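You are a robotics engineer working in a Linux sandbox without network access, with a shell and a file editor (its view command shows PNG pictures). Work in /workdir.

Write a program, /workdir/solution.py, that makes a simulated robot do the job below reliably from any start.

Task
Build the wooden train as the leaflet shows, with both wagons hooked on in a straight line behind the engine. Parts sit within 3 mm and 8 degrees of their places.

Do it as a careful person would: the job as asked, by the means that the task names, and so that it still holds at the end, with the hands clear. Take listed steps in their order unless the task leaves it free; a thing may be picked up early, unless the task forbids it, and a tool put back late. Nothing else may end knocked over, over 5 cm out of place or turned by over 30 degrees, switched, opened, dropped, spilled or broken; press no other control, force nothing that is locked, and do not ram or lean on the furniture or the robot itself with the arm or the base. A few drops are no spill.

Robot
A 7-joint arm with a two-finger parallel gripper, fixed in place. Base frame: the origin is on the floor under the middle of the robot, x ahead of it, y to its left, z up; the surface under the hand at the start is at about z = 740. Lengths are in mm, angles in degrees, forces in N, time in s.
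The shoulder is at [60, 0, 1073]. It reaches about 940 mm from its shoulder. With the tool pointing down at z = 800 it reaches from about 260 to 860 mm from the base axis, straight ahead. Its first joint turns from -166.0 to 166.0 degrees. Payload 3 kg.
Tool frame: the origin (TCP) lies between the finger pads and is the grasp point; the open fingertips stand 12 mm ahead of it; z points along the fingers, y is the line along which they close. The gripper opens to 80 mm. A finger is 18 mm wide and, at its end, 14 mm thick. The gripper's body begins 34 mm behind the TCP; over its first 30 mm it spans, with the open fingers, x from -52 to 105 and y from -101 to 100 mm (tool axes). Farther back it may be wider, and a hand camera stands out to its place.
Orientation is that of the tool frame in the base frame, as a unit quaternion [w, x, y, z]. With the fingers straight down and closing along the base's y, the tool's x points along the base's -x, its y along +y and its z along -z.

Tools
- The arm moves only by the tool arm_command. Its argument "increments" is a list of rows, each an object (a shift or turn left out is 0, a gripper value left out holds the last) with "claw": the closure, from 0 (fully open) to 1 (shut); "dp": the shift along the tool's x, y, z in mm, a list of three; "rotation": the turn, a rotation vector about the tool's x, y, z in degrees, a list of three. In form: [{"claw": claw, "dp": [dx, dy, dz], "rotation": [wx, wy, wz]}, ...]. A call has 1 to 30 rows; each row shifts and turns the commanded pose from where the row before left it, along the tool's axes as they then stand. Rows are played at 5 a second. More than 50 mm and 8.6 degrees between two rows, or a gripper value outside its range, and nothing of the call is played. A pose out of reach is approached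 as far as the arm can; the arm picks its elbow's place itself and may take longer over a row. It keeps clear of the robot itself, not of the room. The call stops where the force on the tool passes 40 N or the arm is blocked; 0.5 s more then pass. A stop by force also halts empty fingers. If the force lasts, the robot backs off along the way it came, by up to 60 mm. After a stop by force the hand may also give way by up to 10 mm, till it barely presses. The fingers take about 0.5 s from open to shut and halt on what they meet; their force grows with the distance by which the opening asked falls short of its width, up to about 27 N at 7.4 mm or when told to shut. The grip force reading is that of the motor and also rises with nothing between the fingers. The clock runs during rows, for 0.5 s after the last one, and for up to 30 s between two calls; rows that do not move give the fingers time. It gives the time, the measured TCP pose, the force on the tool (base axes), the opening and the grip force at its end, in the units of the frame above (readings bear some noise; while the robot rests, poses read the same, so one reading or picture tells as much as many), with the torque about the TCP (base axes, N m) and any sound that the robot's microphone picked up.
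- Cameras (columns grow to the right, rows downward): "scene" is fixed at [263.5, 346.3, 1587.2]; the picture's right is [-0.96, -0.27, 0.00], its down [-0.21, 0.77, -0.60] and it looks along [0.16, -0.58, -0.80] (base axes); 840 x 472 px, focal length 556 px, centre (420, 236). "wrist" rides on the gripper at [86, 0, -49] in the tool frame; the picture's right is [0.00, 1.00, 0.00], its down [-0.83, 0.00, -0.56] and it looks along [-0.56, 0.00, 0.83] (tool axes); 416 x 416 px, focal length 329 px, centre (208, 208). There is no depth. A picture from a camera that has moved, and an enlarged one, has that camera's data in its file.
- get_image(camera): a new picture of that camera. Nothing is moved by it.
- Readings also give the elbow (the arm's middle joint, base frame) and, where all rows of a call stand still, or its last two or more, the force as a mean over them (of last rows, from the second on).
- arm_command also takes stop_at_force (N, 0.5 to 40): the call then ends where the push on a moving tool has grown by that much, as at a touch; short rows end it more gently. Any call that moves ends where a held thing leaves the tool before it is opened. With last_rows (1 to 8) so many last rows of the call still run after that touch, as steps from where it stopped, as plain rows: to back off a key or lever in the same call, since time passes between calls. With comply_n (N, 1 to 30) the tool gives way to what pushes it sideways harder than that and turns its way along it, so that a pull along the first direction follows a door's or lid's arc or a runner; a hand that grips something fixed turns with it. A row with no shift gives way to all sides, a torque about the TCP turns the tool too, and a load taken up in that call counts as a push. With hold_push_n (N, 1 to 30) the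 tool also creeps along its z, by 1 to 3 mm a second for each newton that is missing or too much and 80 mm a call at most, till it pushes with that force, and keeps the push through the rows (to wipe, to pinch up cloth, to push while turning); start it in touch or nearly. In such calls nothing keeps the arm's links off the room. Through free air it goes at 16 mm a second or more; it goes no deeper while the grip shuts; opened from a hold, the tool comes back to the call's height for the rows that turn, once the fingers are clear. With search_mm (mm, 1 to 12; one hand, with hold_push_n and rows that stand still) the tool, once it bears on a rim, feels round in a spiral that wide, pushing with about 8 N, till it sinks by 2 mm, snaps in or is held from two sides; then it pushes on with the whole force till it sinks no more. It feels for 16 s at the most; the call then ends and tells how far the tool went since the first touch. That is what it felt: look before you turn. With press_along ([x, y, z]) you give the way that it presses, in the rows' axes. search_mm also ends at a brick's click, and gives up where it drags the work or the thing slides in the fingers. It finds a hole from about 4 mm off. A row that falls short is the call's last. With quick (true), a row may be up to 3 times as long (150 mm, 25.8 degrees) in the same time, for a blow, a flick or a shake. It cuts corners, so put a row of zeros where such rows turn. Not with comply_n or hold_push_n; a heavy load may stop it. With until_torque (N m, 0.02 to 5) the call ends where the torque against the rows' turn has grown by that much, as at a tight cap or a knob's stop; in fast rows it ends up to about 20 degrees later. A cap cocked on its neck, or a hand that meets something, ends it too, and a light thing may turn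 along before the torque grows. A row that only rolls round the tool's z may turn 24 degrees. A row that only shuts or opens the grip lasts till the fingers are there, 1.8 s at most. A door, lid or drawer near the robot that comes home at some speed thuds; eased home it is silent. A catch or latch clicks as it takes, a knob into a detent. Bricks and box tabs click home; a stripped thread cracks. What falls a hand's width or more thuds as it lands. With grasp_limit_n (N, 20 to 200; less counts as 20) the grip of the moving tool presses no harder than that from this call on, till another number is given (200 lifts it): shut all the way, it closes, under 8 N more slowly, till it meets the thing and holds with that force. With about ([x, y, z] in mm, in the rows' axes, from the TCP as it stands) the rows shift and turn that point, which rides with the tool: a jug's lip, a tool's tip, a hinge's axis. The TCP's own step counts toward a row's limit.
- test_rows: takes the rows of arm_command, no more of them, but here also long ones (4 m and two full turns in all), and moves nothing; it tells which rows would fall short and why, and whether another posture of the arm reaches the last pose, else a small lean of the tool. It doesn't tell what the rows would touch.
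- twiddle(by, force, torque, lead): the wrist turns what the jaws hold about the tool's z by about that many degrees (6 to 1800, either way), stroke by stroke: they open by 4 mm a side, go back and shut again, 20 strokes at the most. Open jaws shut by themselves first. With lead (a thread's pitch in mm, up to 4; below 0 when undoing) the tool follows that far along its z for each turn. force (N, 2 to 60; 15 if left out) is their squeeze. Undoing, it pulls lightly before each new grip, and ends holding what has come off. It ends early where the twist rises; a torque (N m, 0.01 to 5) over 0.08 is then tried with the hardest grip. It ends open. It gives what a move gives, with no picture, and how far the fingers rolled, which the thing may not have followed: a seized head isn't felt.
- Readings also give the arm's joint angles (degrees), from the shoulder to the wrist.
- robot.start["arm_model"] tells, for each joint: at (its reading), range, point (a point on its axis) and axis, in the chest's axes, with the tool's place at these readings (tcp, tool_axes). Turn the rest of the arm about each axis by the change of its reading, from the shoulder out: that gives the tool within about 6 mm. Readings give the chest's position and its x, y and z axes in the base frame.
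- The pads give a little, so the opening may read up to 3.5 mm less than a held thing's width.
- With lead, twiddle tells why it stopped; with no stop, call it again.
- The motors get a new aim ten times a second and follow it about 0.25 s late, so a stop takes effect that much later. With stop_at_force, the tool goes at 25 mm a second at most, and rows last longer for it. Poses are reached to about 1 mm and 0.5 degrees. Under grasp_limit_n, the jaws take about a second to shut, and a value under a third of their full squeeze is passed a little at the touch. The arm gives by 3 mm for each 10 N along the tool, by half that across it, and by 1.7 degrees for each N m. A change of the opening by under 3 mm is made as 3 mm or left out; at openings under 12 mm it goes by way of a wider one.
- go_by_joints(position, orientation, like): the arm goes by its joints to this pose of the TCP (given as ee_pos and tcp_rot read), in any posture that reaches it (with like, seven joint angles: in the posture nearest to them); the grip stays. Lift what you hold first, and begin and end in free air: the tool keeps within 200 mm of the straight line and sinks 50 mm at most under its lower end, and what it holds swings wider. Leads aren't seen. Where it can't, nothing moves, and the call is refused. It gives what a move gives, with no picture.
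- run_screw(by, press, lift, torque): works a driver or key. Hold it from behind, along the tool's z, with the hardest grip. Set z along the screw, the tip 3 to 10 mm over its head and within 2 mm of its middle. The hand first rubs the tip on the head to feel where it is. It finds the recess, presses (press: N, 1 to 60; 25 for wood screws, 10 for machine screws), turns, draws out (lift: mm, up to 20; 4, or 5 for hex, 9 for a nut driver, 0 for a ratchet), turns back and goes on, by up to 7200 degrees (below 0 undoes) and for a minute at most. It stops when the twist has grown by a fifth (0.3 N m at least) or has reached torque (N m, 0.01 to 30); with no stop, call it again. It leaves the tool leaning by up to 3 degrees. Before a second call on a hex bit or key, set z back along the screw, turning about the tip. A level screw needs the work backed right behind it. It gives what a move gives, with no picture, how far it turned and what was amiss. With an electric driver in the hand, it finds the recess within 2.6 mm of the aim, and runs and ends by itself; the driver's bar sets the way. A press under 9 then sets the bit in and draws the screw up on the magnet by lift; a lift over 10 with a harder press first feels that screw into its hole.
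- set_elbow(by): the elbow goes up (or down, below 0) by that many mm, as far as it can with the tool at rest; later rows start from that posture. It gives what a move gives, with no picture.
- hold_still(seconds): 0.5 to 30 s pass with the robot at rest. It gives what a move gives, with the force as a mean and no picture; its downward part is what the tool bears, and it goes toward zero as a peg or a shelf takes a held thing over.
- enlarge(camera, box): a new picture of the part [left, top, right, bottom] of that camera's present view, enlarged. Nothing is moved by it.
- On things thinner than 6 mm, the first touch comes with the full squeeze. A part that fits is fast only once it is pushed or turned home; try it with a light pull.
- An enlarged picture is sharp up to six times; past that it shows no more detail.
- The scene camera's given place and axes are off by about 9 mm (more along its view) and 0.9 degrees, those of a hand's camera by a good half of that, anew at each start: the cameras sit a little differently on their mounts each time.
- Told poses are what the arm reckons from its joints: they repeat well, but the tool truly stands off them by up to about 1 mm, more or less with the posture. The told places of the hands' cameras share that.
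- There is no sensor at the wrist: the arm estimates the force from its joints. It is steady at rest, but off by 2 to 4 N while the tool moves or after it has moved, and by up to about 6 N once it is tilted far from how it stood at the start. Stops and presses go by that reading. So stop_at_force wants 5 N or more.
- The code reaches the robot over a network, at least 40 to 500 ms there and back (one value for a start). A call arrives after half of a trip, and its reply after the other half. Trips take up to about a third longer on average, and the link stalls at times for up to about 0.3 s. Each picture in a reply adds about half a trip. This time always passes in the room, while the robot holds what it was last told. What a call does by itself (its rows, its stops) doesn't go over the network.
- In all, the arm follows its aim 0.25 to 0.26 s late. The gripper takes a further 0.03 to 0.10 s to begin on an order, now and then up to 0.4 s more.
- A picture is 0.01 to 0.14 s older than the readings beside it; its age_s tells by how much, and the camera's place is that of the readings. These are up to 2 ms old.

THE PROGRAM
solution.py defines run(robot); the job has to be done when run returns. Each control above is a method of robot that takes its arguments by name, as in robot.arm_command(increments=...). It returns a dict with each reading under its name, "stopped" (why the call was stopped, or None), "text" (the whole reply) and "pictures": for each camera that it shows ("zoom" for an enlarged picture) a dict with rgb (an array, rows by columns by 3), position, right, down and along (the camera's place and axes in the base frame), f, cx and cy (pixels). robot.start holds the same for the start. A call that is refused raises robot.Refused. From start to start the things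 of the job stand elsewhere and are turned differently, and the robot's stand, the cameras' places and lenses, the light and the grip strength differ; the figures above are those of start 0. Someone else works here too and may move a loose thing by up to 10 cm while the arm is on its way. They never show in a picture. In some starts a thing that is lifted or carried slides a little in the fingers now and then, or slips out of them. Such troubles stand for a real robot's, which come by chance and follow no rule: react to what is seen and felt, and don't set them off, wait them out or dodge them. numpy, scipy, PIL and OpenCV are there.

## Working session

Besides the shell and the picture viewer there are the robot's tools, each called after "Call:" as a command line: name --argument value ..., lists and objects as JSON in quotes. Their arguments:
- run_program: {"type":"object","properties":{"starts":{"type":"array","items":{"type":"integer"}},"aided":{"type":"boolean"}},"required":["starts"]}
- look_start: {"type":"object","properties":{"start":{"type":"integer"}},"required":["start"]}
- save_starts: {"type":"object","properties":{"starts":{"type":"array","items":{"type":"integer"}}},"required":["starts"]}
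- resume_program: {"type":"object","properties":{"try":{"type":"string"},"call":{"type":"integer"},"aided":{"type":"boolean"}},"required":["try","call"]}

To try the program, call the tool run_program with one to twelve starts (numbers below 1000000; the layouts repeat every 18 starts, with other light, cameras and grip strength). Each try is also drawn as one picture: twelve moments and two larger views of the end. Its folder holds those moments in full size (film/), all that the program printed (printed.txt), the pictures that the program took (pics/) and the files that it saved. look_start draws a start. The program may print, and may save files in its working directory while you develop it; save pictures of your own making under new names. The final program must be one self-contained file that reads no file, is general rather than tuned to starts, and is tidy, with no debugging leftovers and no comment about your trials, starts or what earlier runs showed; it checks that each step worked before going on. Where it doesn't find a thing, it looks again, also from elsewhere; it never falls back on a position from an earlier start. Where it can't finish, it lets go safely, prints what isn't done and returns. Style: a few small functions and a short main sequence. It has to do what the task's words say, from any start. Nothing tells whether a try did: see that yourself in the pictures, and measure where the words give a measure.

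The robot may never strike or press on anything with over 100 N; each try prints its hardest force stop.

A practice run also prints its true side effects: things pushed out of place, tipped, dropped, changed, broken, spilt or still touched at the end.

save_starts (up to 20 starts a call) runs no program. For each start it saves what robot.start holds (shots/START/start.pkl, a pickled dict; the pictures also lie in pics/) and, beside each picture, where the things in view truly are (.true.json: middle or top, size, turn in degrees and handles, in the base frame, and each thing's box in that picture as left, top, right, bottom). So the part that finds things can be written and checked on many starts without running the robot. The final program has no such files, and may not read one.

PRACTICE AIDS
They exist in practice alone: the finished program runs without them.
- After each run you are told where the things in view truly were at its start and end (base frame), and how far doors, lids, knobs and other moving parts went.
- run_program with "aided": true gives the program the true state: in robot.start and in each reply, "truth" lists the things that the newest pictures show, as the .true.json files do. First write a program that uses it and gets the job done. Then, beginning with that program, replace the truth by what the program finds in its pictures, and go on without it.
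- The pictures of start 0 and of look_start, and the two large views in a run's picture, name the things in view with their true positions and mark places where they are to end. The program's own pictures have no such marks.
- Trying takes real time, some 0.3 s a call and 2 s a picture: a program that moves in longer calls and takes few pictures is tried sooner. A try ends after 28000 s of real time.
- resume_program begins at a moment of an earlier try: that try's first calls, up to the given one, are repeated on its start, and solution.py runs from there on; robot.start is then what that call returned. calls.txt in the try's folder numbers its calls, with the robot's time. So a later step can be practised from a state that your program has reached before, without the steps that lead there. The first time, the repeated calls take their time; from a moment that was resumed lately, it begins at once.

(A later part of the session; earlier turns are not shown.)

```bash
cd /workdir; ls; ls src dev runs shots | head -120; wc -l src/*.py dev/*.py
```

```text
dev
pics
runs
shots
solution.py
src
start0
dev:
D.npy
a.png
aim.py
b.png
collect.py
colours.pkl
d1.py
d2.py
d3.py
dims.py
head.py
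l0.png
l1.png
l2.png
l3.png
lay.py
lay0.png
lay1.png
load.py
scenes0.png
scenes1.png
scenes2.png
state.pkl
stats.py

runs:
002_start1
003_start4
004_start8
005_start8

shots:
0
1
10
11
12
13
14
15
16
17
18
19
2
20
21
22
23
24
25
26
27
28
29
3
30
31
32
33
34
35
36
37
38
39
4
40
41
42
43
44
45
46
47
48
49
5
50
51
52
53
54
55
56
57
6
7
8
9

src:
00_head.py
10_geometry.py
20_parts.py
30_vision.py
   23 src/00_head.py
  122 src/10_geometry.py
  141 src/20_parts.py
  165 src/30_vision.py
    8 dev/aim.py
   64 dev/collect.py
   19 dev/d1.py
   48 dev/d2.py
   24 dev/d3.py
   86 dev/dims.py
    5 dev/head.py
   25 dev/lay.py
   13 dev/load.py
   29 dev/stats.py
  772 total
```

```bash
cd /workdir; cat src/00_head.py src/10_geometry.py src/20_parts.py
```

```text
"""Builds the wooden train of the leaflet.

Every part is a small geometric model that is found by its colour and then fitted to the edges
in the wrist camera's pictures. Grasps are planned against those models, the part's seat in the
fingers and its place on the train are measured before each insertion, and each step is looked
at before the next begins. Lengths are in mm, angles in degrees, poses are 4x4 matrices.
"""
from itertools import product

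import cv2
import numpy as np
from numpy.linalg import inv, norm
from scipy.spatial import ConvexHull, cKDTree
from scipy.spatial.transform import Rotation

TABLE = 740.0
SHOULDER = np.array([60.0, 0.0, 1073.0])


class Trouble(Exception):
    """A step that did not work out."""


# ---------------------------------------------------------------- poses

def pose(position=(0, 0, 0), turn=(0, 0, 0)):
    """A 4x4 pose from a position and a rotation vector in degrees."""
    T = np.eye(4)
    T[:3, :3] = Rotation.from_rotvec(turn, degrees=True).as_matrix()
    T[:3, 3] = position
    return T


def shift(x=0.0, y=0.0, z=0.0):
    return pose((x, y, z))


def spin(x=0.0, y=0.0, z=0.0):
    return pose(turn=(x, y, z))


def apply(T, points):
    return np.asarray(points, float) @ T[:3, :3].T + T[:3, 3]


def twist(T):
    """Position and rotation vector of a pose, as six numbers."""
    return np.r_[T[:3, 3], Rotation.from_matrix(T[:3, :3]).as_rotvec(degrees=True)]


def heading(T):
    return np.degrees(np.arctan2(T[1, 0], T[0, 0]))


def wrap(angle):
    return (angle + 180.0) % 360.0 - 180.0


def unit(v):
    return v / np.maximum(norm(v, axis=-1, keepdims=True), 1e-9)


# ---------------------------------------------------------------- shapes

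def circle(radius, x=0.0, y=0.0, z=0.0, n=24):
    a = np.linspace(0, 2 * np.pi, n, endpoint=False)
    return np.c_[x + radius * np.cos(a), y + radius * np.sin(a), np.full(n, float(z))]


def lathe(profile, x=0.0, y=0.0, n=24):
    """Corners of a turned solid whose profile is a list of (radius, height)."""
    return np.vstack([circle(r, x, y, z, n) for r, z in profile])


def box(xs, ys, zs, bevel=0.0):
    corners = np.array(list(product(xs, ys, zs)), float)
    inward = np.sign(corners.mean(0) - corners) * bevel
    return np.vstack([corners + inward * (1 - axis) for axis in np.eye(3)])


class Shape:
    """A union of coloured convex solids, with the rims of its holes."""

    def __init__(self, solids, rims=()):
        self.colours = [colour for colour, _ in solids]
        self.rims = list(rims)
        hulls = [ConvexHull(corners) for _, corners in solids]
        self.corners = [hull.points[hull.vertices] for hull in hulls]
        self.planes = [np.unique(hull.equations.round(5), axis=0).astype(np.float32)
                       for hull in hulls]
        edges = [self._edges(hull) for hull in hulls] + [self._rim(rim) for rim in self.rims]
        self.edge, self.tangent, self.left, self.right = (np.vstack(e) for e in zip(*edges))
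        self.sharp = np.sum(self.left * self.right, 1) < 0.3
        self.sharp |= np.all(self.left == self.right, 1)
        self.skin = self._skin(hulls)
        self.centre = (self.skin.min(0) + self.skin.max(0)) / 2
        self.radius = norm(self.skin - self.centre, axis=1).max()

    @staticmethod
    def _edges(hull):
        """Points along the hull's edges, their directions and the two faces' normals."""
        normals, spacing, rows = hull.equations[:, :3], max(1.5, hull.area ** 0.5 / 100), []
        for i, j in product(range(len(normals)), range(3)):
            k = hull.neighbors[i, j]
            if k > i and normals[i] @ normals[k] < 0.9999:
                a, b = hull.points[np.delete(hull.simplices[i], j)]
                n = int(norm(b - a) / spacing) + 1
                rows += [(a + (b - a) * (s + 0.5) / n, b - a, normals[i], normals[k])
                         for s in range(n)]
        points, along, left, right = np.array(rows).transpose(1, 0, 2)
        return points, unit(along), left, right

    @staticmethod
    def _rim(rim):
        points, facing = rim
        normals = np.tile([0.0, 0.0, facing], (len(points), 1))
        return points, unit(np.roll(points, -1, 0) - np.roll(points, 1, 0)), normals, normals

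    @staticmethod
    def _skin(hulls):
        """An even scatter of points over the surface."""
        points, spacing = [], max(3.0, max(hull.area for hull in hulls) ** 0.5 / 50)
        for hull in hulls:
            for corners in hull.points[hull.simplices]:
                n = int(norm(corners - np.roll(corners, 1, 0), axis=1).max() / spacing) + 1
                i, j = np.triu_indices(n + 1)
                points.append(np.c_[i, j - i, n - j] @ corners / n)
        points = np.vstack(points)
        _, first = np.unique((points / spacing).round(), axis=0, return_index=True)
        return points[first]

    def hides(self, points, eye, margin=0.3):
        """Which points (shape's frame) are hidden from the eye by this shape?"""
        hidden = np.zeros(len(points), bool)
        rays = (points - eye).astype(np.float32)
        for planes, corners in zip(self.planes, self.corners):
            middle = corners.mean(0)
            aside = norm(np.cross(unit(rays), middle - eye), axis=1)
            near = np.flatnonzero(aside < norm(corners - middle, axis=1).max() + abs(margin))
            height = (planes[:, :3] @ eye + planes[:, 3] + margin).astype(np.float32)
            slope = rays[near] @ planes[:, :3].T
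            t = -height / np.where(slope == 0, np.float32(1e-9), slope)
            enter = np.where(slope < 0, t, 0).max(1)
            hidden[near] |= enter < np.where(slope >= 0, t, 1).min(1).clip(max=1)
        return hidden


def peg(x, y, foot, top, radius=5.1):
    return 'wood', lathe([(radius, foot), (radius, top - 2.3), (radius - 1.8, top)], x, y, 16)


def chassis(colour, eye):
    """Solids and rims of a vehicle; x points to its rear, z = 0 is the table."""
    solids, rims = [], []
    for x, side in product((-37, 37), (-1, 1)):
        for paint, profile in (('black', [(16.7, 27.2), (16.7, 35.0)]),
                               ('wood', [(5.0, 34.0), (5.0, 35.8)])):
            u, v, w = lathe(profile).T
            solids.append((paint, np.c_[u + x, side * w, v + 16.8]))
    solids += [('wood', box((56, 86.7), (-9.9, 9.9), (12, 18.5), 0.6)), peg(77, 0, 18.5, 36.5, 3.9)]
    if eye:
        solids.append(('wood', box((-87.8, -56), (-11, 11), (22, 29.2))))
        rims.append((circle(5.1, -77, 0, 29.2), 1))
    return solids + [(colour, box((-57.8, 57.8), (-26, 26), (12, 30), 2.2))], rims


def vehicle(colour, load, sockets=(), eye=True):
    solids, rims = chassis(colour, eye)
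    return Shape(solids + load, rims + list(sockets))


def drilled(colour, corners, holes, top, radius=5.6):
    """One solid with upright through holes; top(y) is the height of its upper face."""
    rims = []
    for x, y in holes:
        upper = circle(radius, x, y)
        upper[:, 2] = top(upper[:, 1])
        rims += [(upper, 1), (circle(radius, x, y), -1)]
    return Shape([(colour, corners)], rims)


def block(colour, length, width, height, holes):
    corners = box((-length / 2, length / 2), (-width / 2, width / 2), (0, height))
    return drilled(colour, corners, holes, lambda y: height)


def extrude(ys, zs, length):
    return np.vstack([np.c_[np.full(len(ys), x), ys, zs] for x in (-length / 2, length / 2)])


def boiler():
    a = np.radians(np.linspace(-145, 145, 27))
    return drilled('red', extrude(22 * np.sin(a), 18 + 22 * np.cos(a), 69.6), [(-17, 0), (17, 0)],
                   lambda y: 18 + np.sqrt(22 ** 2 - y ** 2), 5.4)


def roof():
    def top(y):
        return 14.9 - 4.9 * (y / 26.6) ** 2
    ys = np.linspace(-26.6, 26.6, 9)
    corners = extrude(np.r_[ys, -26.6, 26.6], np.r_[top(ys), 0, 0], 41.6)
    return drilled('black', corners, [(0, -12), (0, 12)], top, 5.7)


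def ring(colour):
    corners = lathe([(15.6, 0), (17.1, 1.5), (17.1, 20.5), (15.6, 22)])
    return drilled(colour, corners, [(0, 0)], lambda y: 22, 5.5)


def turned(colour, *profiles, dowel=False):
    foot = [('wood', lathe([(3.8, 0), (5, 1.5), (5, 14)], n=16))] if dowel else []
    return Shape(foot + [(colour, lathe(profile)) for profile in profiles])


def leaflet():
    """The A3 sheet on its stand; x points from the middle of its foot to behind it."""
    return Shape([('white', apply(spin(y=-60), box((0, 297), (-210, 210), (-2, 1))))])


class Kind:
    """What is known of a sort of part.

    turn:  the least turn about its upright axis that leaves it the same (0 if it is round).
    grips: (point, azimuths of the hand, width, cost) for each way to hold it.
    """

    def __init__(self, colour, shape, turn, grips=()):
        self.colour, self.shape, self.turn, self.grips = colour, shape, turn, grips


ACROSS, ALONG, AROUND = (0, 180), (90, 270), tuple(range(0, 360, 15))


def grips(azimuths, width, heights, x=0.0, cost=0.0):
    """Grips at several heights, the first one preferred."""
    return [((x, 0, z), azimuths, width, cost + 2 * i) for i, z in enumerate(heights)]


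def catalogue():
    two, three = [(-18.5, 0), (18.5, 0)], [(-37, 0), (0, 0), (37, 0)]
    long_grips = grips(ACROSS, 40, (16, 20, 23)) + grips(ALONG, 72, (16,), cost=25)
    ring_grips = grips(AROUND, 34, (16, 20, 23))
    engine = vehicle('green', [peg(-36.5, 0, 30, 50.3), peg(-2.5, 0, 30, 50.3),
                               peg(37, -12, 30, 83.2), peg(37, 12, 30, 83.2)], eye=False)
    goods = vehicle('blue', [peg(x, y, 30, 85) for x, y in three])
    milk = vehicle('red', [('red', box((-55.8, 55.8), (-22, 22), (30, 41.8)))],
                   [(circle(13.7, x, y, 41.8, 40), 1) for x, y in three])
    churn = turned('white', [(11.2, 0), (13.1, 1.9), (13.1, 29.8), (7.7, 39)],
                   [(7.7, 39), (7.7, 42.8)], [(10.4, 42.8), (10.4, 46.3), (9.4, 47.3)])
    chimney = turned('black', [(9, 14), (9, 34.2)],
                     [(9, 34.2), (11.9, 39), (11.9, 44.2), (10.9, 45.2)], dowel=True)
    dome = turned('yellow', [(11.1, 14), (11.1, 24.8), (8.4, 31.2), (4, 34)], dowel=True)
    return {
        'engine': Kind('green', engine, 360, grips(ACROSS, 34, (58, 68), x=37)),
        'goods wagon': Kind('blue', goods, 360, grips(AROUND, 10, (60, 68, 76))),
        'milk wagon': Kind('red', milk, 360, grips(ACROSS, 52, (24, 29))),
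        'plank': Kind('green', block('green', 110, 40, 12, three), 180, grips(ACROSS, 40, (14,))),
        'boiler': Kind('red', boiler(), 180,
                       grips(ACROSS, 44, (23, 26)) + grips(ALONG, 70, (26,), cost=25)),
        'orange block': Kind('orange', block('orange', 72, 40, 22, two), 180, long_grips),
        'teal block': Kind('teal', block('teal', 72, 40, 22, two), 180, long_grips),
        'spare plank': Kind('wood', block('wood', 100, 40, 16, [(-28, 0), (28, 0)]), 180),
        'cab': Kind('yellow', block('yellow', 35.6, 49.6, 44, [(0, -12), (0, 12)]), 180,
                    grips(ACROSS, 50, (28, 36)) + grips(ALONG, 36, (28, 36), cost=5)),
        'roof': Kind('black', roof(), 180,
                     grips(ALONG, 42, (14,)) + grips(ACROSS, 54, (14,), cost=3)),
        'white ring': Kind('white', ring('white'), 0, ring_grips),
        'yellow ring': Kind('yellow', ring('yellow'), 0, ring_grips),
        'churn': Kind('white', churn, 0, grips(AROUND, 26, (27, 32))),
        'chimney': Kind('black', chimney, 0, grips(AROUND, 24, (37,))),
        'dome': Kind('yellow', dome, 0, grips(AROUND, 22, (26,))),
        'lamp': Kind('orange', turned('orange', [(9.5, 0), (9.5, 32.4), (7.9, 34)]), 0,
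                     grips(AROUND, 19, (25, 30, 34))),
    }


def hand_boxes(opening):
    """The hand as boxes (low corner, high corner) in the tool frame; the fingers come first."""
    boxes = []
    for side in (-1, 1):
        boxes.append([(-9, 9), side * (opening / 2 + np.array([0, 14])), (-12, 12)])
        boxes.append([(-10.5, 10.5), side * (opening / 2 + np.array([6, 27])), (-34, -10)])
    boxes += [[(-22, 22), (-101, 101), (-58, -34)], [(-32, 32), (-104, 104), (-150, -58)],
              [(-53, -25), (-21, 21), (-90, -43)], [(70, 113), (-15, 15), (-80, -38)],
              [(25, 80), (-8, 8), (-105, -60)], [(-55, 55), (-55, 55), (-260, -105)]]
    return np.sort(np.array(boxes, float), axis=2).transpose(0, 2, 1)
```

```bash
cd /workdir; cat src/30_vision.py dev/load.py dev/collect.py
```

```text
# ---------------------------------------------------------------- pictures

COLOURS = ('table', 'red', 'orange', 'wood', 'yellow', 'green', 'teal', 'blue', 'white', 'black')
UNKNOWN = 255


def ramp(x, zero, one):
    return np.clip((x - zero) / (one - zero), 0, 1)


class View:
    """A picture with its camera; `cover` lists (shape, pose) of the hand's things in view."""

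    def __init__(self, picture, correction, cover=()):
        axes = np.c_[picture['right'], picture['down'], picture['along']]
        self.told = pose(picture['position'], Rotation.from_matrix(axes).as_rotvec(degrees=True))
        self.pose = self.told @ correction
        self.f = picture['f']
        self.centre = np.array([picture['cx'], picture['cy']]) - 0.5
        self.image = cv2.GaussianBlur(np.asarray(picture['rgb'], np.float32), (0, 0), 0.7)
        self.size = np.array(self.image.shape[1::-1])
        self.cover = list(cover)
        self.colours = None

    @property
    def eye(self):
        return self.pose[:3, 3]

    def project(self, points):
        local = (points - self.eye) @ self.pose[:3, :3]
        return self.centre + self.f * local[..., :2] / np.maximum(local[..., 2:], 1e-3)

    def inside(self, pixels, margin=3):
        return np.all((pixels >= margin) & (pixels <= self.size - 1 - margin), axis=-1)

    def ground(self, pixels, z=TABLE):
        """Where the rays of these pixels meet the level plane at height z."""
        flat = (np.asarray(pixels, float) - self.centre) / self.f
        rays = np.concatenate([flat, np.ones_like(flat[..., :1])], -1) @ self.pose[:3, :3].T
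        return self.eye + rays * (z - self.eye[2]) / np.minimum(rays[..., 2:], -1e-3)

    def scale(self, point):
        """Pixels to the millimetre at a point."""
        return self.f / max((point - self.eye) @ self.pose[:3, 2], 1.0)

    def outline(self, corners):
        """The polygon that a convex solid covers in the picture."""
        depth = (corners - self.eye) @ self.pose[:3, 2] - 20
        if depth.min() < 0:
            ahead, behind = np.meshgrid(np.flatnonzero(depth > 0), np.flatnonzero(depth <= 0))
            a, b = corners[ahead.ravel()], corners[behind.ravel()]
            share = (depth[ahead] / (depth[ahead] - depth[behind])).reshape(-1, 1)
            corners = np.vstack([corners[depth > 0], a + (b - a) * share])
        if len(corners) < 3:
            return None
        return cv2.convexHull(self.project(corners).astype(np.float32))[:, 0]

    def paint(self, bodies, size=None, origin=(0, 0), zoom=1.0):
        """A picture of colour numbers (0 where nothing is) of (shape, pose) bodies."""
        canvas = np.zeros(tuple(self.size[::-1] if size is None else size), np.uint8)
        for shape, T in bodies:
            patches = [(COLOURS.index(c), v) for c, v in zip(shape.colours, shape.corners)]
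            patches += [(UNKNOWN, rim) for rim, facing in shape.rims
                        if facing * T[:3, 2] @ (self.eye - apply(T, rim[0])) > 0]
            for number, corners in patches:
                polygon = self.outline(apply(T, corners))
                if polygon is not None:
                    polygon = ((polygon - origin + 0.5) * zoom - 0.5) * 8
                    cv2.fillConvexPoly(canvas, polygon.round().astype(np.int32), number, shift=3)
        return canvas

    def steps(self, pixels, normals, reach):
        """Offset and strength of the best colour step along each normal, within reach."""
        s = np.arange(-np.ceil(reach) - 1, np.ceil(reach) + 1.1, 0.5)
        line = pixels[:, None] + normals[:, None] * s[:, None]
        aside = normals[:, None, ::-1] * (1, -1)
        profile = sum(cv2.remap(self.image, (line + k * aside).astype(np.float32), None,
                                cv2.INTER_LINEAR, borderMode=cv2.BORDER_REPLICATE)
                      for k in (-1, 0, 1)) / 3
        change = profile[:, 2:] - profile[:, :-2]
        grey = change.mean(2)
        step = np.sqrt(grey ** 2 + 3 * np.sum((change - grey[..., None]) ** 2, 2))
        step /= profile[:, 1:-1].mean(2) + 50
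        before, at, after, s = step[:, :-2], step[:, 1:-1], step[:, 2:], s[2:-2]
        merit = (at >= before) * (at >= after) * np.minimum(at, 0.2) * np.exp(-(s / reach) ** 2)
        best = np.arange(len(pixels)), merit.argmax(1)
        bend = np.minimum(before[best] - 2 * at[best] + after[best], -1e-6)
        offset = s[best[1]] + 0.25 * np.clip((before[best] - after[best]) / bend, -1, 1)
        return offset, ramp(at[best], 0.02, 0.07) * (merit[best] > 0)


# ---------------------------------------------------------------- fitting models to edges

def visible_edges(shape, T, view, blockers):
    """Numbers of the shape's edge points that show in the view, and their share of all."""
    eye = apply(inv(T), view.eye)
    sight = unit(eye - shape.edge)
    left, right = np.sum(sight * shape.left, 1), np.sum(sight * shape.right, 1)
    chosen = np.flatnonzero((left * right < 0) | (shape.sharp & (left > 0.1) & (right > 0.1)))
    chosen = chosen[~shape.hides(shape.edge[chosen], eye)]
    count = max(len(chosen), 1)
    chosen = chosen[view.inside(view.project(apply(T, shape.edge[chosen])))]
    for margin, bodies in ((-1.0, view.cover), (0.3, blockers)):
        for other, where in bodies:
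            local = inv(where)
            points, eye = apply(local @ T, shape.edge[chosen]), apply(local, view.eye)
            aside = norm(np.cross(unit(points - eye), other.centre - eye), axis=1)
            if np.any(aside < other.radius):
                chosen = chosen[~other.hides(points, eye, margin)]
    return chosen, len(chosen) / count


def match_edges(shape, T, view, chosen, reach):
    """For edge points: their places, offsets to the picture's edges (px), weights, and how
    the offsets change per mm of the points' movement."""
    points = apply(T, shape.edge[chosen])
    pixels = view.project(points)
    along = unit(view.project(points + 0.1 * shape.tangent[chosen] @ T[:3, :3].T) - pixels)
    normals = along[:, ::-1] * (-1, 1)
    offset, strength = view.steps(pixels, normals, reach)
    slope = np.stack([np.sum((view.project(points + 0.01 * axis) - pixels) * normals, 1) * 100
                      for axis in np.eye(3)], 1)
    return points, offset, strength, slope


def motion_rows(points, slope, frame):
    """How the offsets change with a shift and turn about the axes of a frame."""
    local = slope @ frame[:3, :3]
    return np.c_[local, np.radians(np.cross(apply(inv(frame), points), local))]


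def fit(shape, T, views, blockers, spread, axes=np.eye(4), reaches=(4, 2.5, 1.5, 1, 0.7)):
    """Move a pose to where the shape's edges meet those of the pictures.

    spread is how far it may be off along and about the given axes. Returns the pose, the share
    of its visible edges that were found, and the share of its edges that is visible.
    """
    frame = axes.copy()
    frame[:3, 3] = apply(T, shape.centre)
    prior, change, start = np.diag(1 / np.square(spread)), np.zeros(6), inv(frame) @ T
    seen_at, support, share = None, 0.0, 0.0
    for reach in reaches:
        if seen_at is None or norm(change - seen_at) > 1.5:
            seen_at = change.copy()
            sights = [(view, *visible_edges(shape, T, view, blockers)) for view in views]
            sights = [sight for sight in sights if len(sight[1]) >= 12]
            if not sights:
                return T, 0.0, 0.0
            share = max(sight[2] for sight in sights)
        normal, right, found = prior.copy(), -prior @ change, []
        moved = frame @ pose(change[:3], change[3:])
        for view, chosen, _ in sights:
            pixels = max(2.0, reach * view.scale(frame[:3, 3]))
            points, offset, strength, slope = match_edges(shape, T, view, chosen, pixels)
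            rows = motion_rows(points, slope, moved)
            weight = strength / (1 + (2.5 * offset / pixels) ** 2) ** 2
            normal += rows.T @ (rows * weight[:, None])
            right += rows.T @ (weight * offset)
            found.append((strength > 0.3) & (np.abs(offset) < 0.6 * pixels))
        change = change + np.linalg.solve(normal, right)
        T = frame @ pose(change[:3], change[3:]) @ start
        support = np.concatenate(found).mean()
    return T, support, share
import glob,pickle,json,time,sys,os
for f in sorted(glob.glob('/workdir/src/*.py')): exec(compile(open(f).read(),f,'exec'))
NAMES={'toy engine':'engine','red boiler block':'boiler','black chimney':'chimney','yellow steam dome':'dome','yellow cab block':'cab','black cab roof':'roof','goods wagon':'goods wagon','orange long block':'orange block','white round block':'white ring','teal long block':'teal block','yellow round block':'yellow ring','green plank':'plank','milk wagon':'milk wagon','toy milk churn':'churn','orange tail lamp':'lamp'}
def true_pose(t): return pose((*t['centre'][:2],740),(0,0,t['yaw']))@shift({'toy engine':-14.5}.get(t['name'],0))
def overlay(view,bodies,k=1,blockers=True):
    im=cv2.resize(view.image[...,::-1].astype('u1'),None,fx=k,fy=k,interpolation=cv2.INTER_CUBIC)
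    for i,(sh,T) in enumerate(bodies):
        ch,_=visible_edges(sh,T,view,[b for j,b in enumerate(bodies) if j!=i and blockers])
        for p in view.project(apply(T,sh.edge[ch])): cv2.circle(im,tuple(((p+0.5)*k*16-8).astype(int)),10,(255,0,255),-1,cv2.LINE_AA,4)
    return im
def montage(ims,cols,name):
    ims=list(ims)+[np.zeros_like(ims[0])]*(-len(ims)%cols)
    cv2.imwrite(name,np.vstack([np.hstack(ims[i:i+cols]) for i in range(0,len(ims),cols)]))
import numpy as np, pickle, time
from scipy.spatial.transform import Rotation as Rot
def pose(r):
    q=r['tcp_rot']; return np.array(r['ee_pos'],float), Rot.from_quat([q[1],q[2],q[3],q[0]])
def down(yaw,tilt=0): return Rot.from_euler('z',yaw,degrees=True)*Rot.from_euler('y',180+tilt,degrees=True)
class A:
    def __init__(s,robot): s.robot=robot; s.r=robot.start; s.p,s.R=pose(s.r); s.yaw=0; s.tilt=0; s.log=[]
    def go(s,p,yaw,tilt=0,claw=None):
        p=np.array(p,float)
        n=int(max(1,np.ceil(np.linalg.norm(p-s.p)/45),np.ceil(np.hypot(yaw-s.yaw,tilt-s.tilt)/8.3)))
        rows=[]; Rc=s.R
        for i in range(1,n+1):
            Rn=down(s.yaw+(yaw-s.yaw)*i/n,s.tilt+(tilt-s.tilt)*i/n)
            row={'dp':Rc.inv().apply((p-s.p)/n).tolist(),'rotation':(Rc.inv()*Rn).as_rotvec(degrees=True).tolist()}
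            if claw is not None: row['claw']=claw
            rows.append(row); Rc=Rn
        rows.append({})
        for k in range(0,len(rows),30): s.r=s.robot.arm_command(increments=rows[k:k+30])
        s.p,s.R,s.yaw,s.tilt=p,Rc,yaw,tilt
        pm,Rm=pose(s.r)
        if np.linalg.norm(pm-p)>1.5: print('err',p,yaw,tilt,pm-p,s.r['joint angles']); pass
    def jump(s,p,yaw,tilt=0):
        R=down(yaw,tilt); q=R.as_quat(); az=np.degrees(np.arctan2(p[1],p[0]-60)); r=np.hypot(p[0]-60,p[1])
        like=[az,np.interp(r,[200,500,780],[-40,10,65]),0,np.interp(r,[200,500,780],[165,130,45]),0,50,az-yaw]
        t=time.time()
        try: s.r=s.robot.go_by_joints(position=[float(v) for v in p],orientation=[q[3],q[0],q[1],q[2]],like=[float(v) for v in like])
        except s.robot.Refused as e: print('refused',p,yaw,tilt,e); return
        s.p,s.R,s.yaw,s.tilt=np.array(p,float),R,yaw,tilt
        pm,Rm=pose(s.r); print('jump',round(r),round(az),(pm-p).round(1),s.r['joint angles'],s.r['t'],round(time.time()-t,1))
    def snap(s,tag,box=None):
        r=s.robot.get_image(camera='wrist') if box is None else s.robot.enlarge(camera='wrist',box=box)
        p=list(r['pictures'].values())[0]
        s.log.append(dict(tag=tag,pic=p,r={k:v for k,v in s.r.items() if k!='pictures'})); return p
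def proj(c,P):
    d=np.array(P)-c['position']; z=d@c['along']; return c['cx']+c['f']*(d@c['right'])/z, c['cy']+c['f']*(d@c['down'])/z, z
def run(robot):
    a=A(robot); T=robot.start['truth']
    azs=[np.degrees(np.arctan2(t['centre'][1],t['centre'][0]-60)) for t in T]
    az=np.linspace(min(azs)+5,max(azs)-5,4)
    for r,tilt,zs in [(400,30,az[::-1]),(610,18,az)]:
        for z in zs:
            a.jump([60+r*np.cos(np.radians(z)),r*np.sin(np.radians(z)),1060],z,tilt); a.snap('survey')
    done=set()
    T=T+[dict(name='lamp',centre=[317,-318,757],size=[20,20,34],yaw=0)]
    r=robot.test_rows(increments=[{'dp':[0,0,100]},{'dp':[-400,0,0]},{'dp':[900,0,0]}]); print(r)
    r=robot.test_rows(increments=[{'dp':[0,0,100]}]); print(r)
    for t in T:
        x,y,_=t['centre']; az=np.degrees(np.arctan2(y,x-60))
        if t['name'] in done or np.hypot(x-60,y)>775: continue
        done.add(t['name'])
        a.go(a.p+[0,0,1000-a.p[2]],a.yaw,a.tilt)
        a.jump([x,y,1000],az)
        big=t['size'][0]>120
        for dy,tilt,back in ([(-70,0,0),(0,0,0),(70,0,0),(140,0,0),(70,-20,60),(0,25,0)] if big else [(-60,0,0),(60,-20,60)]):
            yaw=az+dy; d=np.array([np.cos(np.radians(yaw)),np.sin(np.radians(yaw)),0])
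            a.go(np.array([x,y,905 if big else 890])-d*back,yaw,tilt)
            p=a.snap(t['name']); u,v,z=proj(p,t['centre']); h=int(p['f']*(np.linalg.norm(t['size'])/2+3)/z)
            if not big: a.snap(t['name'],[int(max(0,u-h)),int(max(0,v-h)),int(min(416,u+h)),int(min(416,v+h))])
            else:
                for su in (-1,1):
                    c=np.array(t['centre'])+su*42*np.array([np.cos(np.radians(t['yaw'])),np.sin(np.radians(t['yaw'])),0])
                    u,v,z=proj(p,c); h=int(p['f']*55/z)
                    a.snap(t['name'],[int(max(0,u-h)),int(max(0,v-h)),int(min(416,u+h)),int(min(416,v+h))])
    pickle.dump(dict(log=a.log,truth=T,start=robot.start),open('data.pkl','wb'))
```

```bash
cd /workdir; cat dev/stats.py dev/lay.py dev/aim.py; ls shots/0 shots/0/pics runs/005_start8 | head -60
```

```text
exec(open('/workdir/dev/load.py').read())
t=time.time(); K=catalogue(); print('cat',time.time()-t,{k:(len(v.shape.edge),len(v.shape.skin)) for k,v in K.items()})
S={}
for i in range(58):
    s=pickle.load(open(f'shots/{i}/start.pkl','rb')); v=View(s['pictures']['wrist'],np.eye(4))
    T=[t for t in json.load(open(f'shots/{i}/pics/000_wrist.true.json'))['things']]
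    B=[(K[NAMES[t['name']]].shape,true_pose(t)) for t in T if t['name'] in NAMES]
    for t in T:
        if 'box' not in t or t['name'] not in NAMES: continue
        b=t['box']
        if min(b[:2])<5 or b[2]>410 or b[3]>300: continue
        n=NAMES[t['name']]; sh=K[n].shape; P=true_pose(t)
        uv=v.project(apply(P,sh.skin)); c=(uv.min(0)+uv.max(0))/2; z=740+sh.centre[2]
        P[:3,3]+=v.ground([(b[0]+b[2])/2-.5,(b[1]+b[3])/2-.5],z)-v.ground(c,z)
        P,sup,share=fit(sh,P,[v],[],[3,3,3,.01,.01,2])
        if sup<0.6: continue
        lab=v.paint([(sh,P)]); m=cv2.erode((lab==COLOURS.index(K[n].colour)).astype('u1'),np.ones((4,4)))>0
        d=cv2.distanceTransform((lab==0).astype('u1'),cv2.DIST_L2,3)
        tab=np.median(v.image[(d>3)&(d<110)],0)
        S.setdefault(n,[]).append((i,tab,v.image[m],sup))
        S.setdefault('table',[]).append((i,tab,v.image[(d>2.5)&(d<8)],1))
pickle.dump(S,open('dev/colours.pkl','wb'))
for n,L in S.items():
    rel=np.vstack([np.log((p[np.random.randint(len(p),size=200)]+8)/(t+8)) for i,t,p,s in L if i!=38 and len(p)])
    x=rel[:,0]-(rel[:,1]+rel[:,2])/2; y=(rel[:,1]-rel[:,2])*0.866
    h=np.degrees(np.arctan2(y,x)); h0=np.degrees(np.arctan2(y.mean(),x.mean())); h=h0+wrap(h-h0)
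    q=lambda a,d: np.percentile(a,[2,15,50,85,98]).round(d)
    print(f'{n:13}',len(L),'sup',np.percentile([l[3] for l in L],[0,50]).round(2),'hue',q(h,0),'sat',q(np.hypot(x,y),2),'max',q(rel.max(1),2))
    if n in('table','churn','white ring','roof','chimney'): print('      x',q(x,2),'y',q(y,2))
import json,numpy as np,cv2,pickle
col={'toy engine':(40,120,40),'red boiler block':(40,40,200),'black chimney':(0,0,0),'yellow steam dome':(0,200,230),'yellow cab block':(0,200,230),'black cab roof':(0,0,0),'goods wagon':(200,80,20),'orange long block':(20,120,240),'white round block':(255,255,255),'teal long block':(150,150,20),'yellow round block':(0,200,230),'green plank':(60,160,60),'milk wagon':(40,40,200),'toy milk churn':(230,210,200)}
tiles=[]
for i in range(18):
    T=json.load(open(f'shots/{i}/pics/000_scene.true.json'))['things']
    s=pickle.load(open(f'shots/{i}/start.pkl','rb')); c=s['pictures']['scene']
    S=0.36;W,H=int(1400*S),int(900*S)
    u,v=np.meshgrid(np.arange(W),np.arange(H))
    P=np.stack([1050-v/S,550-u/S,np.full(u.shape,740.)],-1)-c['position']
    z=P@c['along']; im=cv2.remap(c['rgb'][...,::-1],(c['cx']+c['f']*(P@c['right'])/z).astype('f4'),(c['cy']+c['f']*(P@c['down'])/z).astype('f4'),1)
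    px=lambda x,y:(int((550-y)*S),int((1050-x)*S))
    cv2.circle(im,px(60,0),int(780*S),(0,0,255),1)
    far=[]
    for t in T:
        x,y,_=t['centre']; r=np.hypot(x-60,y)
        if r>760: far.append((t['name'],int(r),int((t['yaw']-np.degrees(np.arctan2(y,x-60))+90)%180-90)))
        if r<270: far.append((t['name'],int(r)))
        if t['name']=='toy engine':
            a=np.radians(t['yaw']); d=np.array([np.cos(a),np.sin(a)]); n=np.array([-d[1],d[0]])
            q=[np.array([x,y])+d*l+n*w for l,w in[(-72,36),(400,36),(400,-36),(-72,-36)]]
            cv2.polylines(im,[np.array([px(*p) for p in q])],True,(255,0,255),1)
            e=np.array([x,y])+d*378; far.append(('tail',int(np.hypot(e[0]-60,e[1]))))
    print(i,round(s['pictures']['wrist']['f']),T[1]['foot_top_z'],sum(sum(t['size']) for t in T),far)
    cv2.putText(im,str(i),(5,25),0,0.9,(0,255,255),2); tiles.append(im)
for k in range(2): cv2.imwrite(f'dev/lay{k}.png',np.vstack([np.hstack(tiles[k*9+j*3:k*9+j*3+3]) for j in range(3)]))
exec(open('/workdir/dev/load.py').read())
R=[]
for i in range(58):
    s=pickle.load(open(f'shots/{i}/start.pkl','rb')); v=View(s['pictures']['scene'],np.eye(4)); g=v.ground(v.centre)
    T=json.load(open(f'shots/{i}/pics/000_scene.true.json'))['things']
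    az=lambda p:np.degrees(np.arctan2(p[1],p[0]-60)); a=[az(t['centre'])-az(g) for t in T]
    R.append([np.hypot(g[0]-60,g[1]),az(g),min(a),max(a),norm(g[:2]-np.mean([t['centre'][:2] for t in T],0)),az(s['ee_pos'])-az(g)])
print(np.percentile(R,[0,10,50,90,100],axis=0).round())
runs/005_start8:
calls.txt
data.pkl
film
film.png
pics
printed.txt
solution.py

shots/0:
pics
start.pkl

shots/0/pics:
000_scene.json
000_scene.png
000_scene.true.json
000_wrist.json
000_wrist.png
000_wrist.true.json
```

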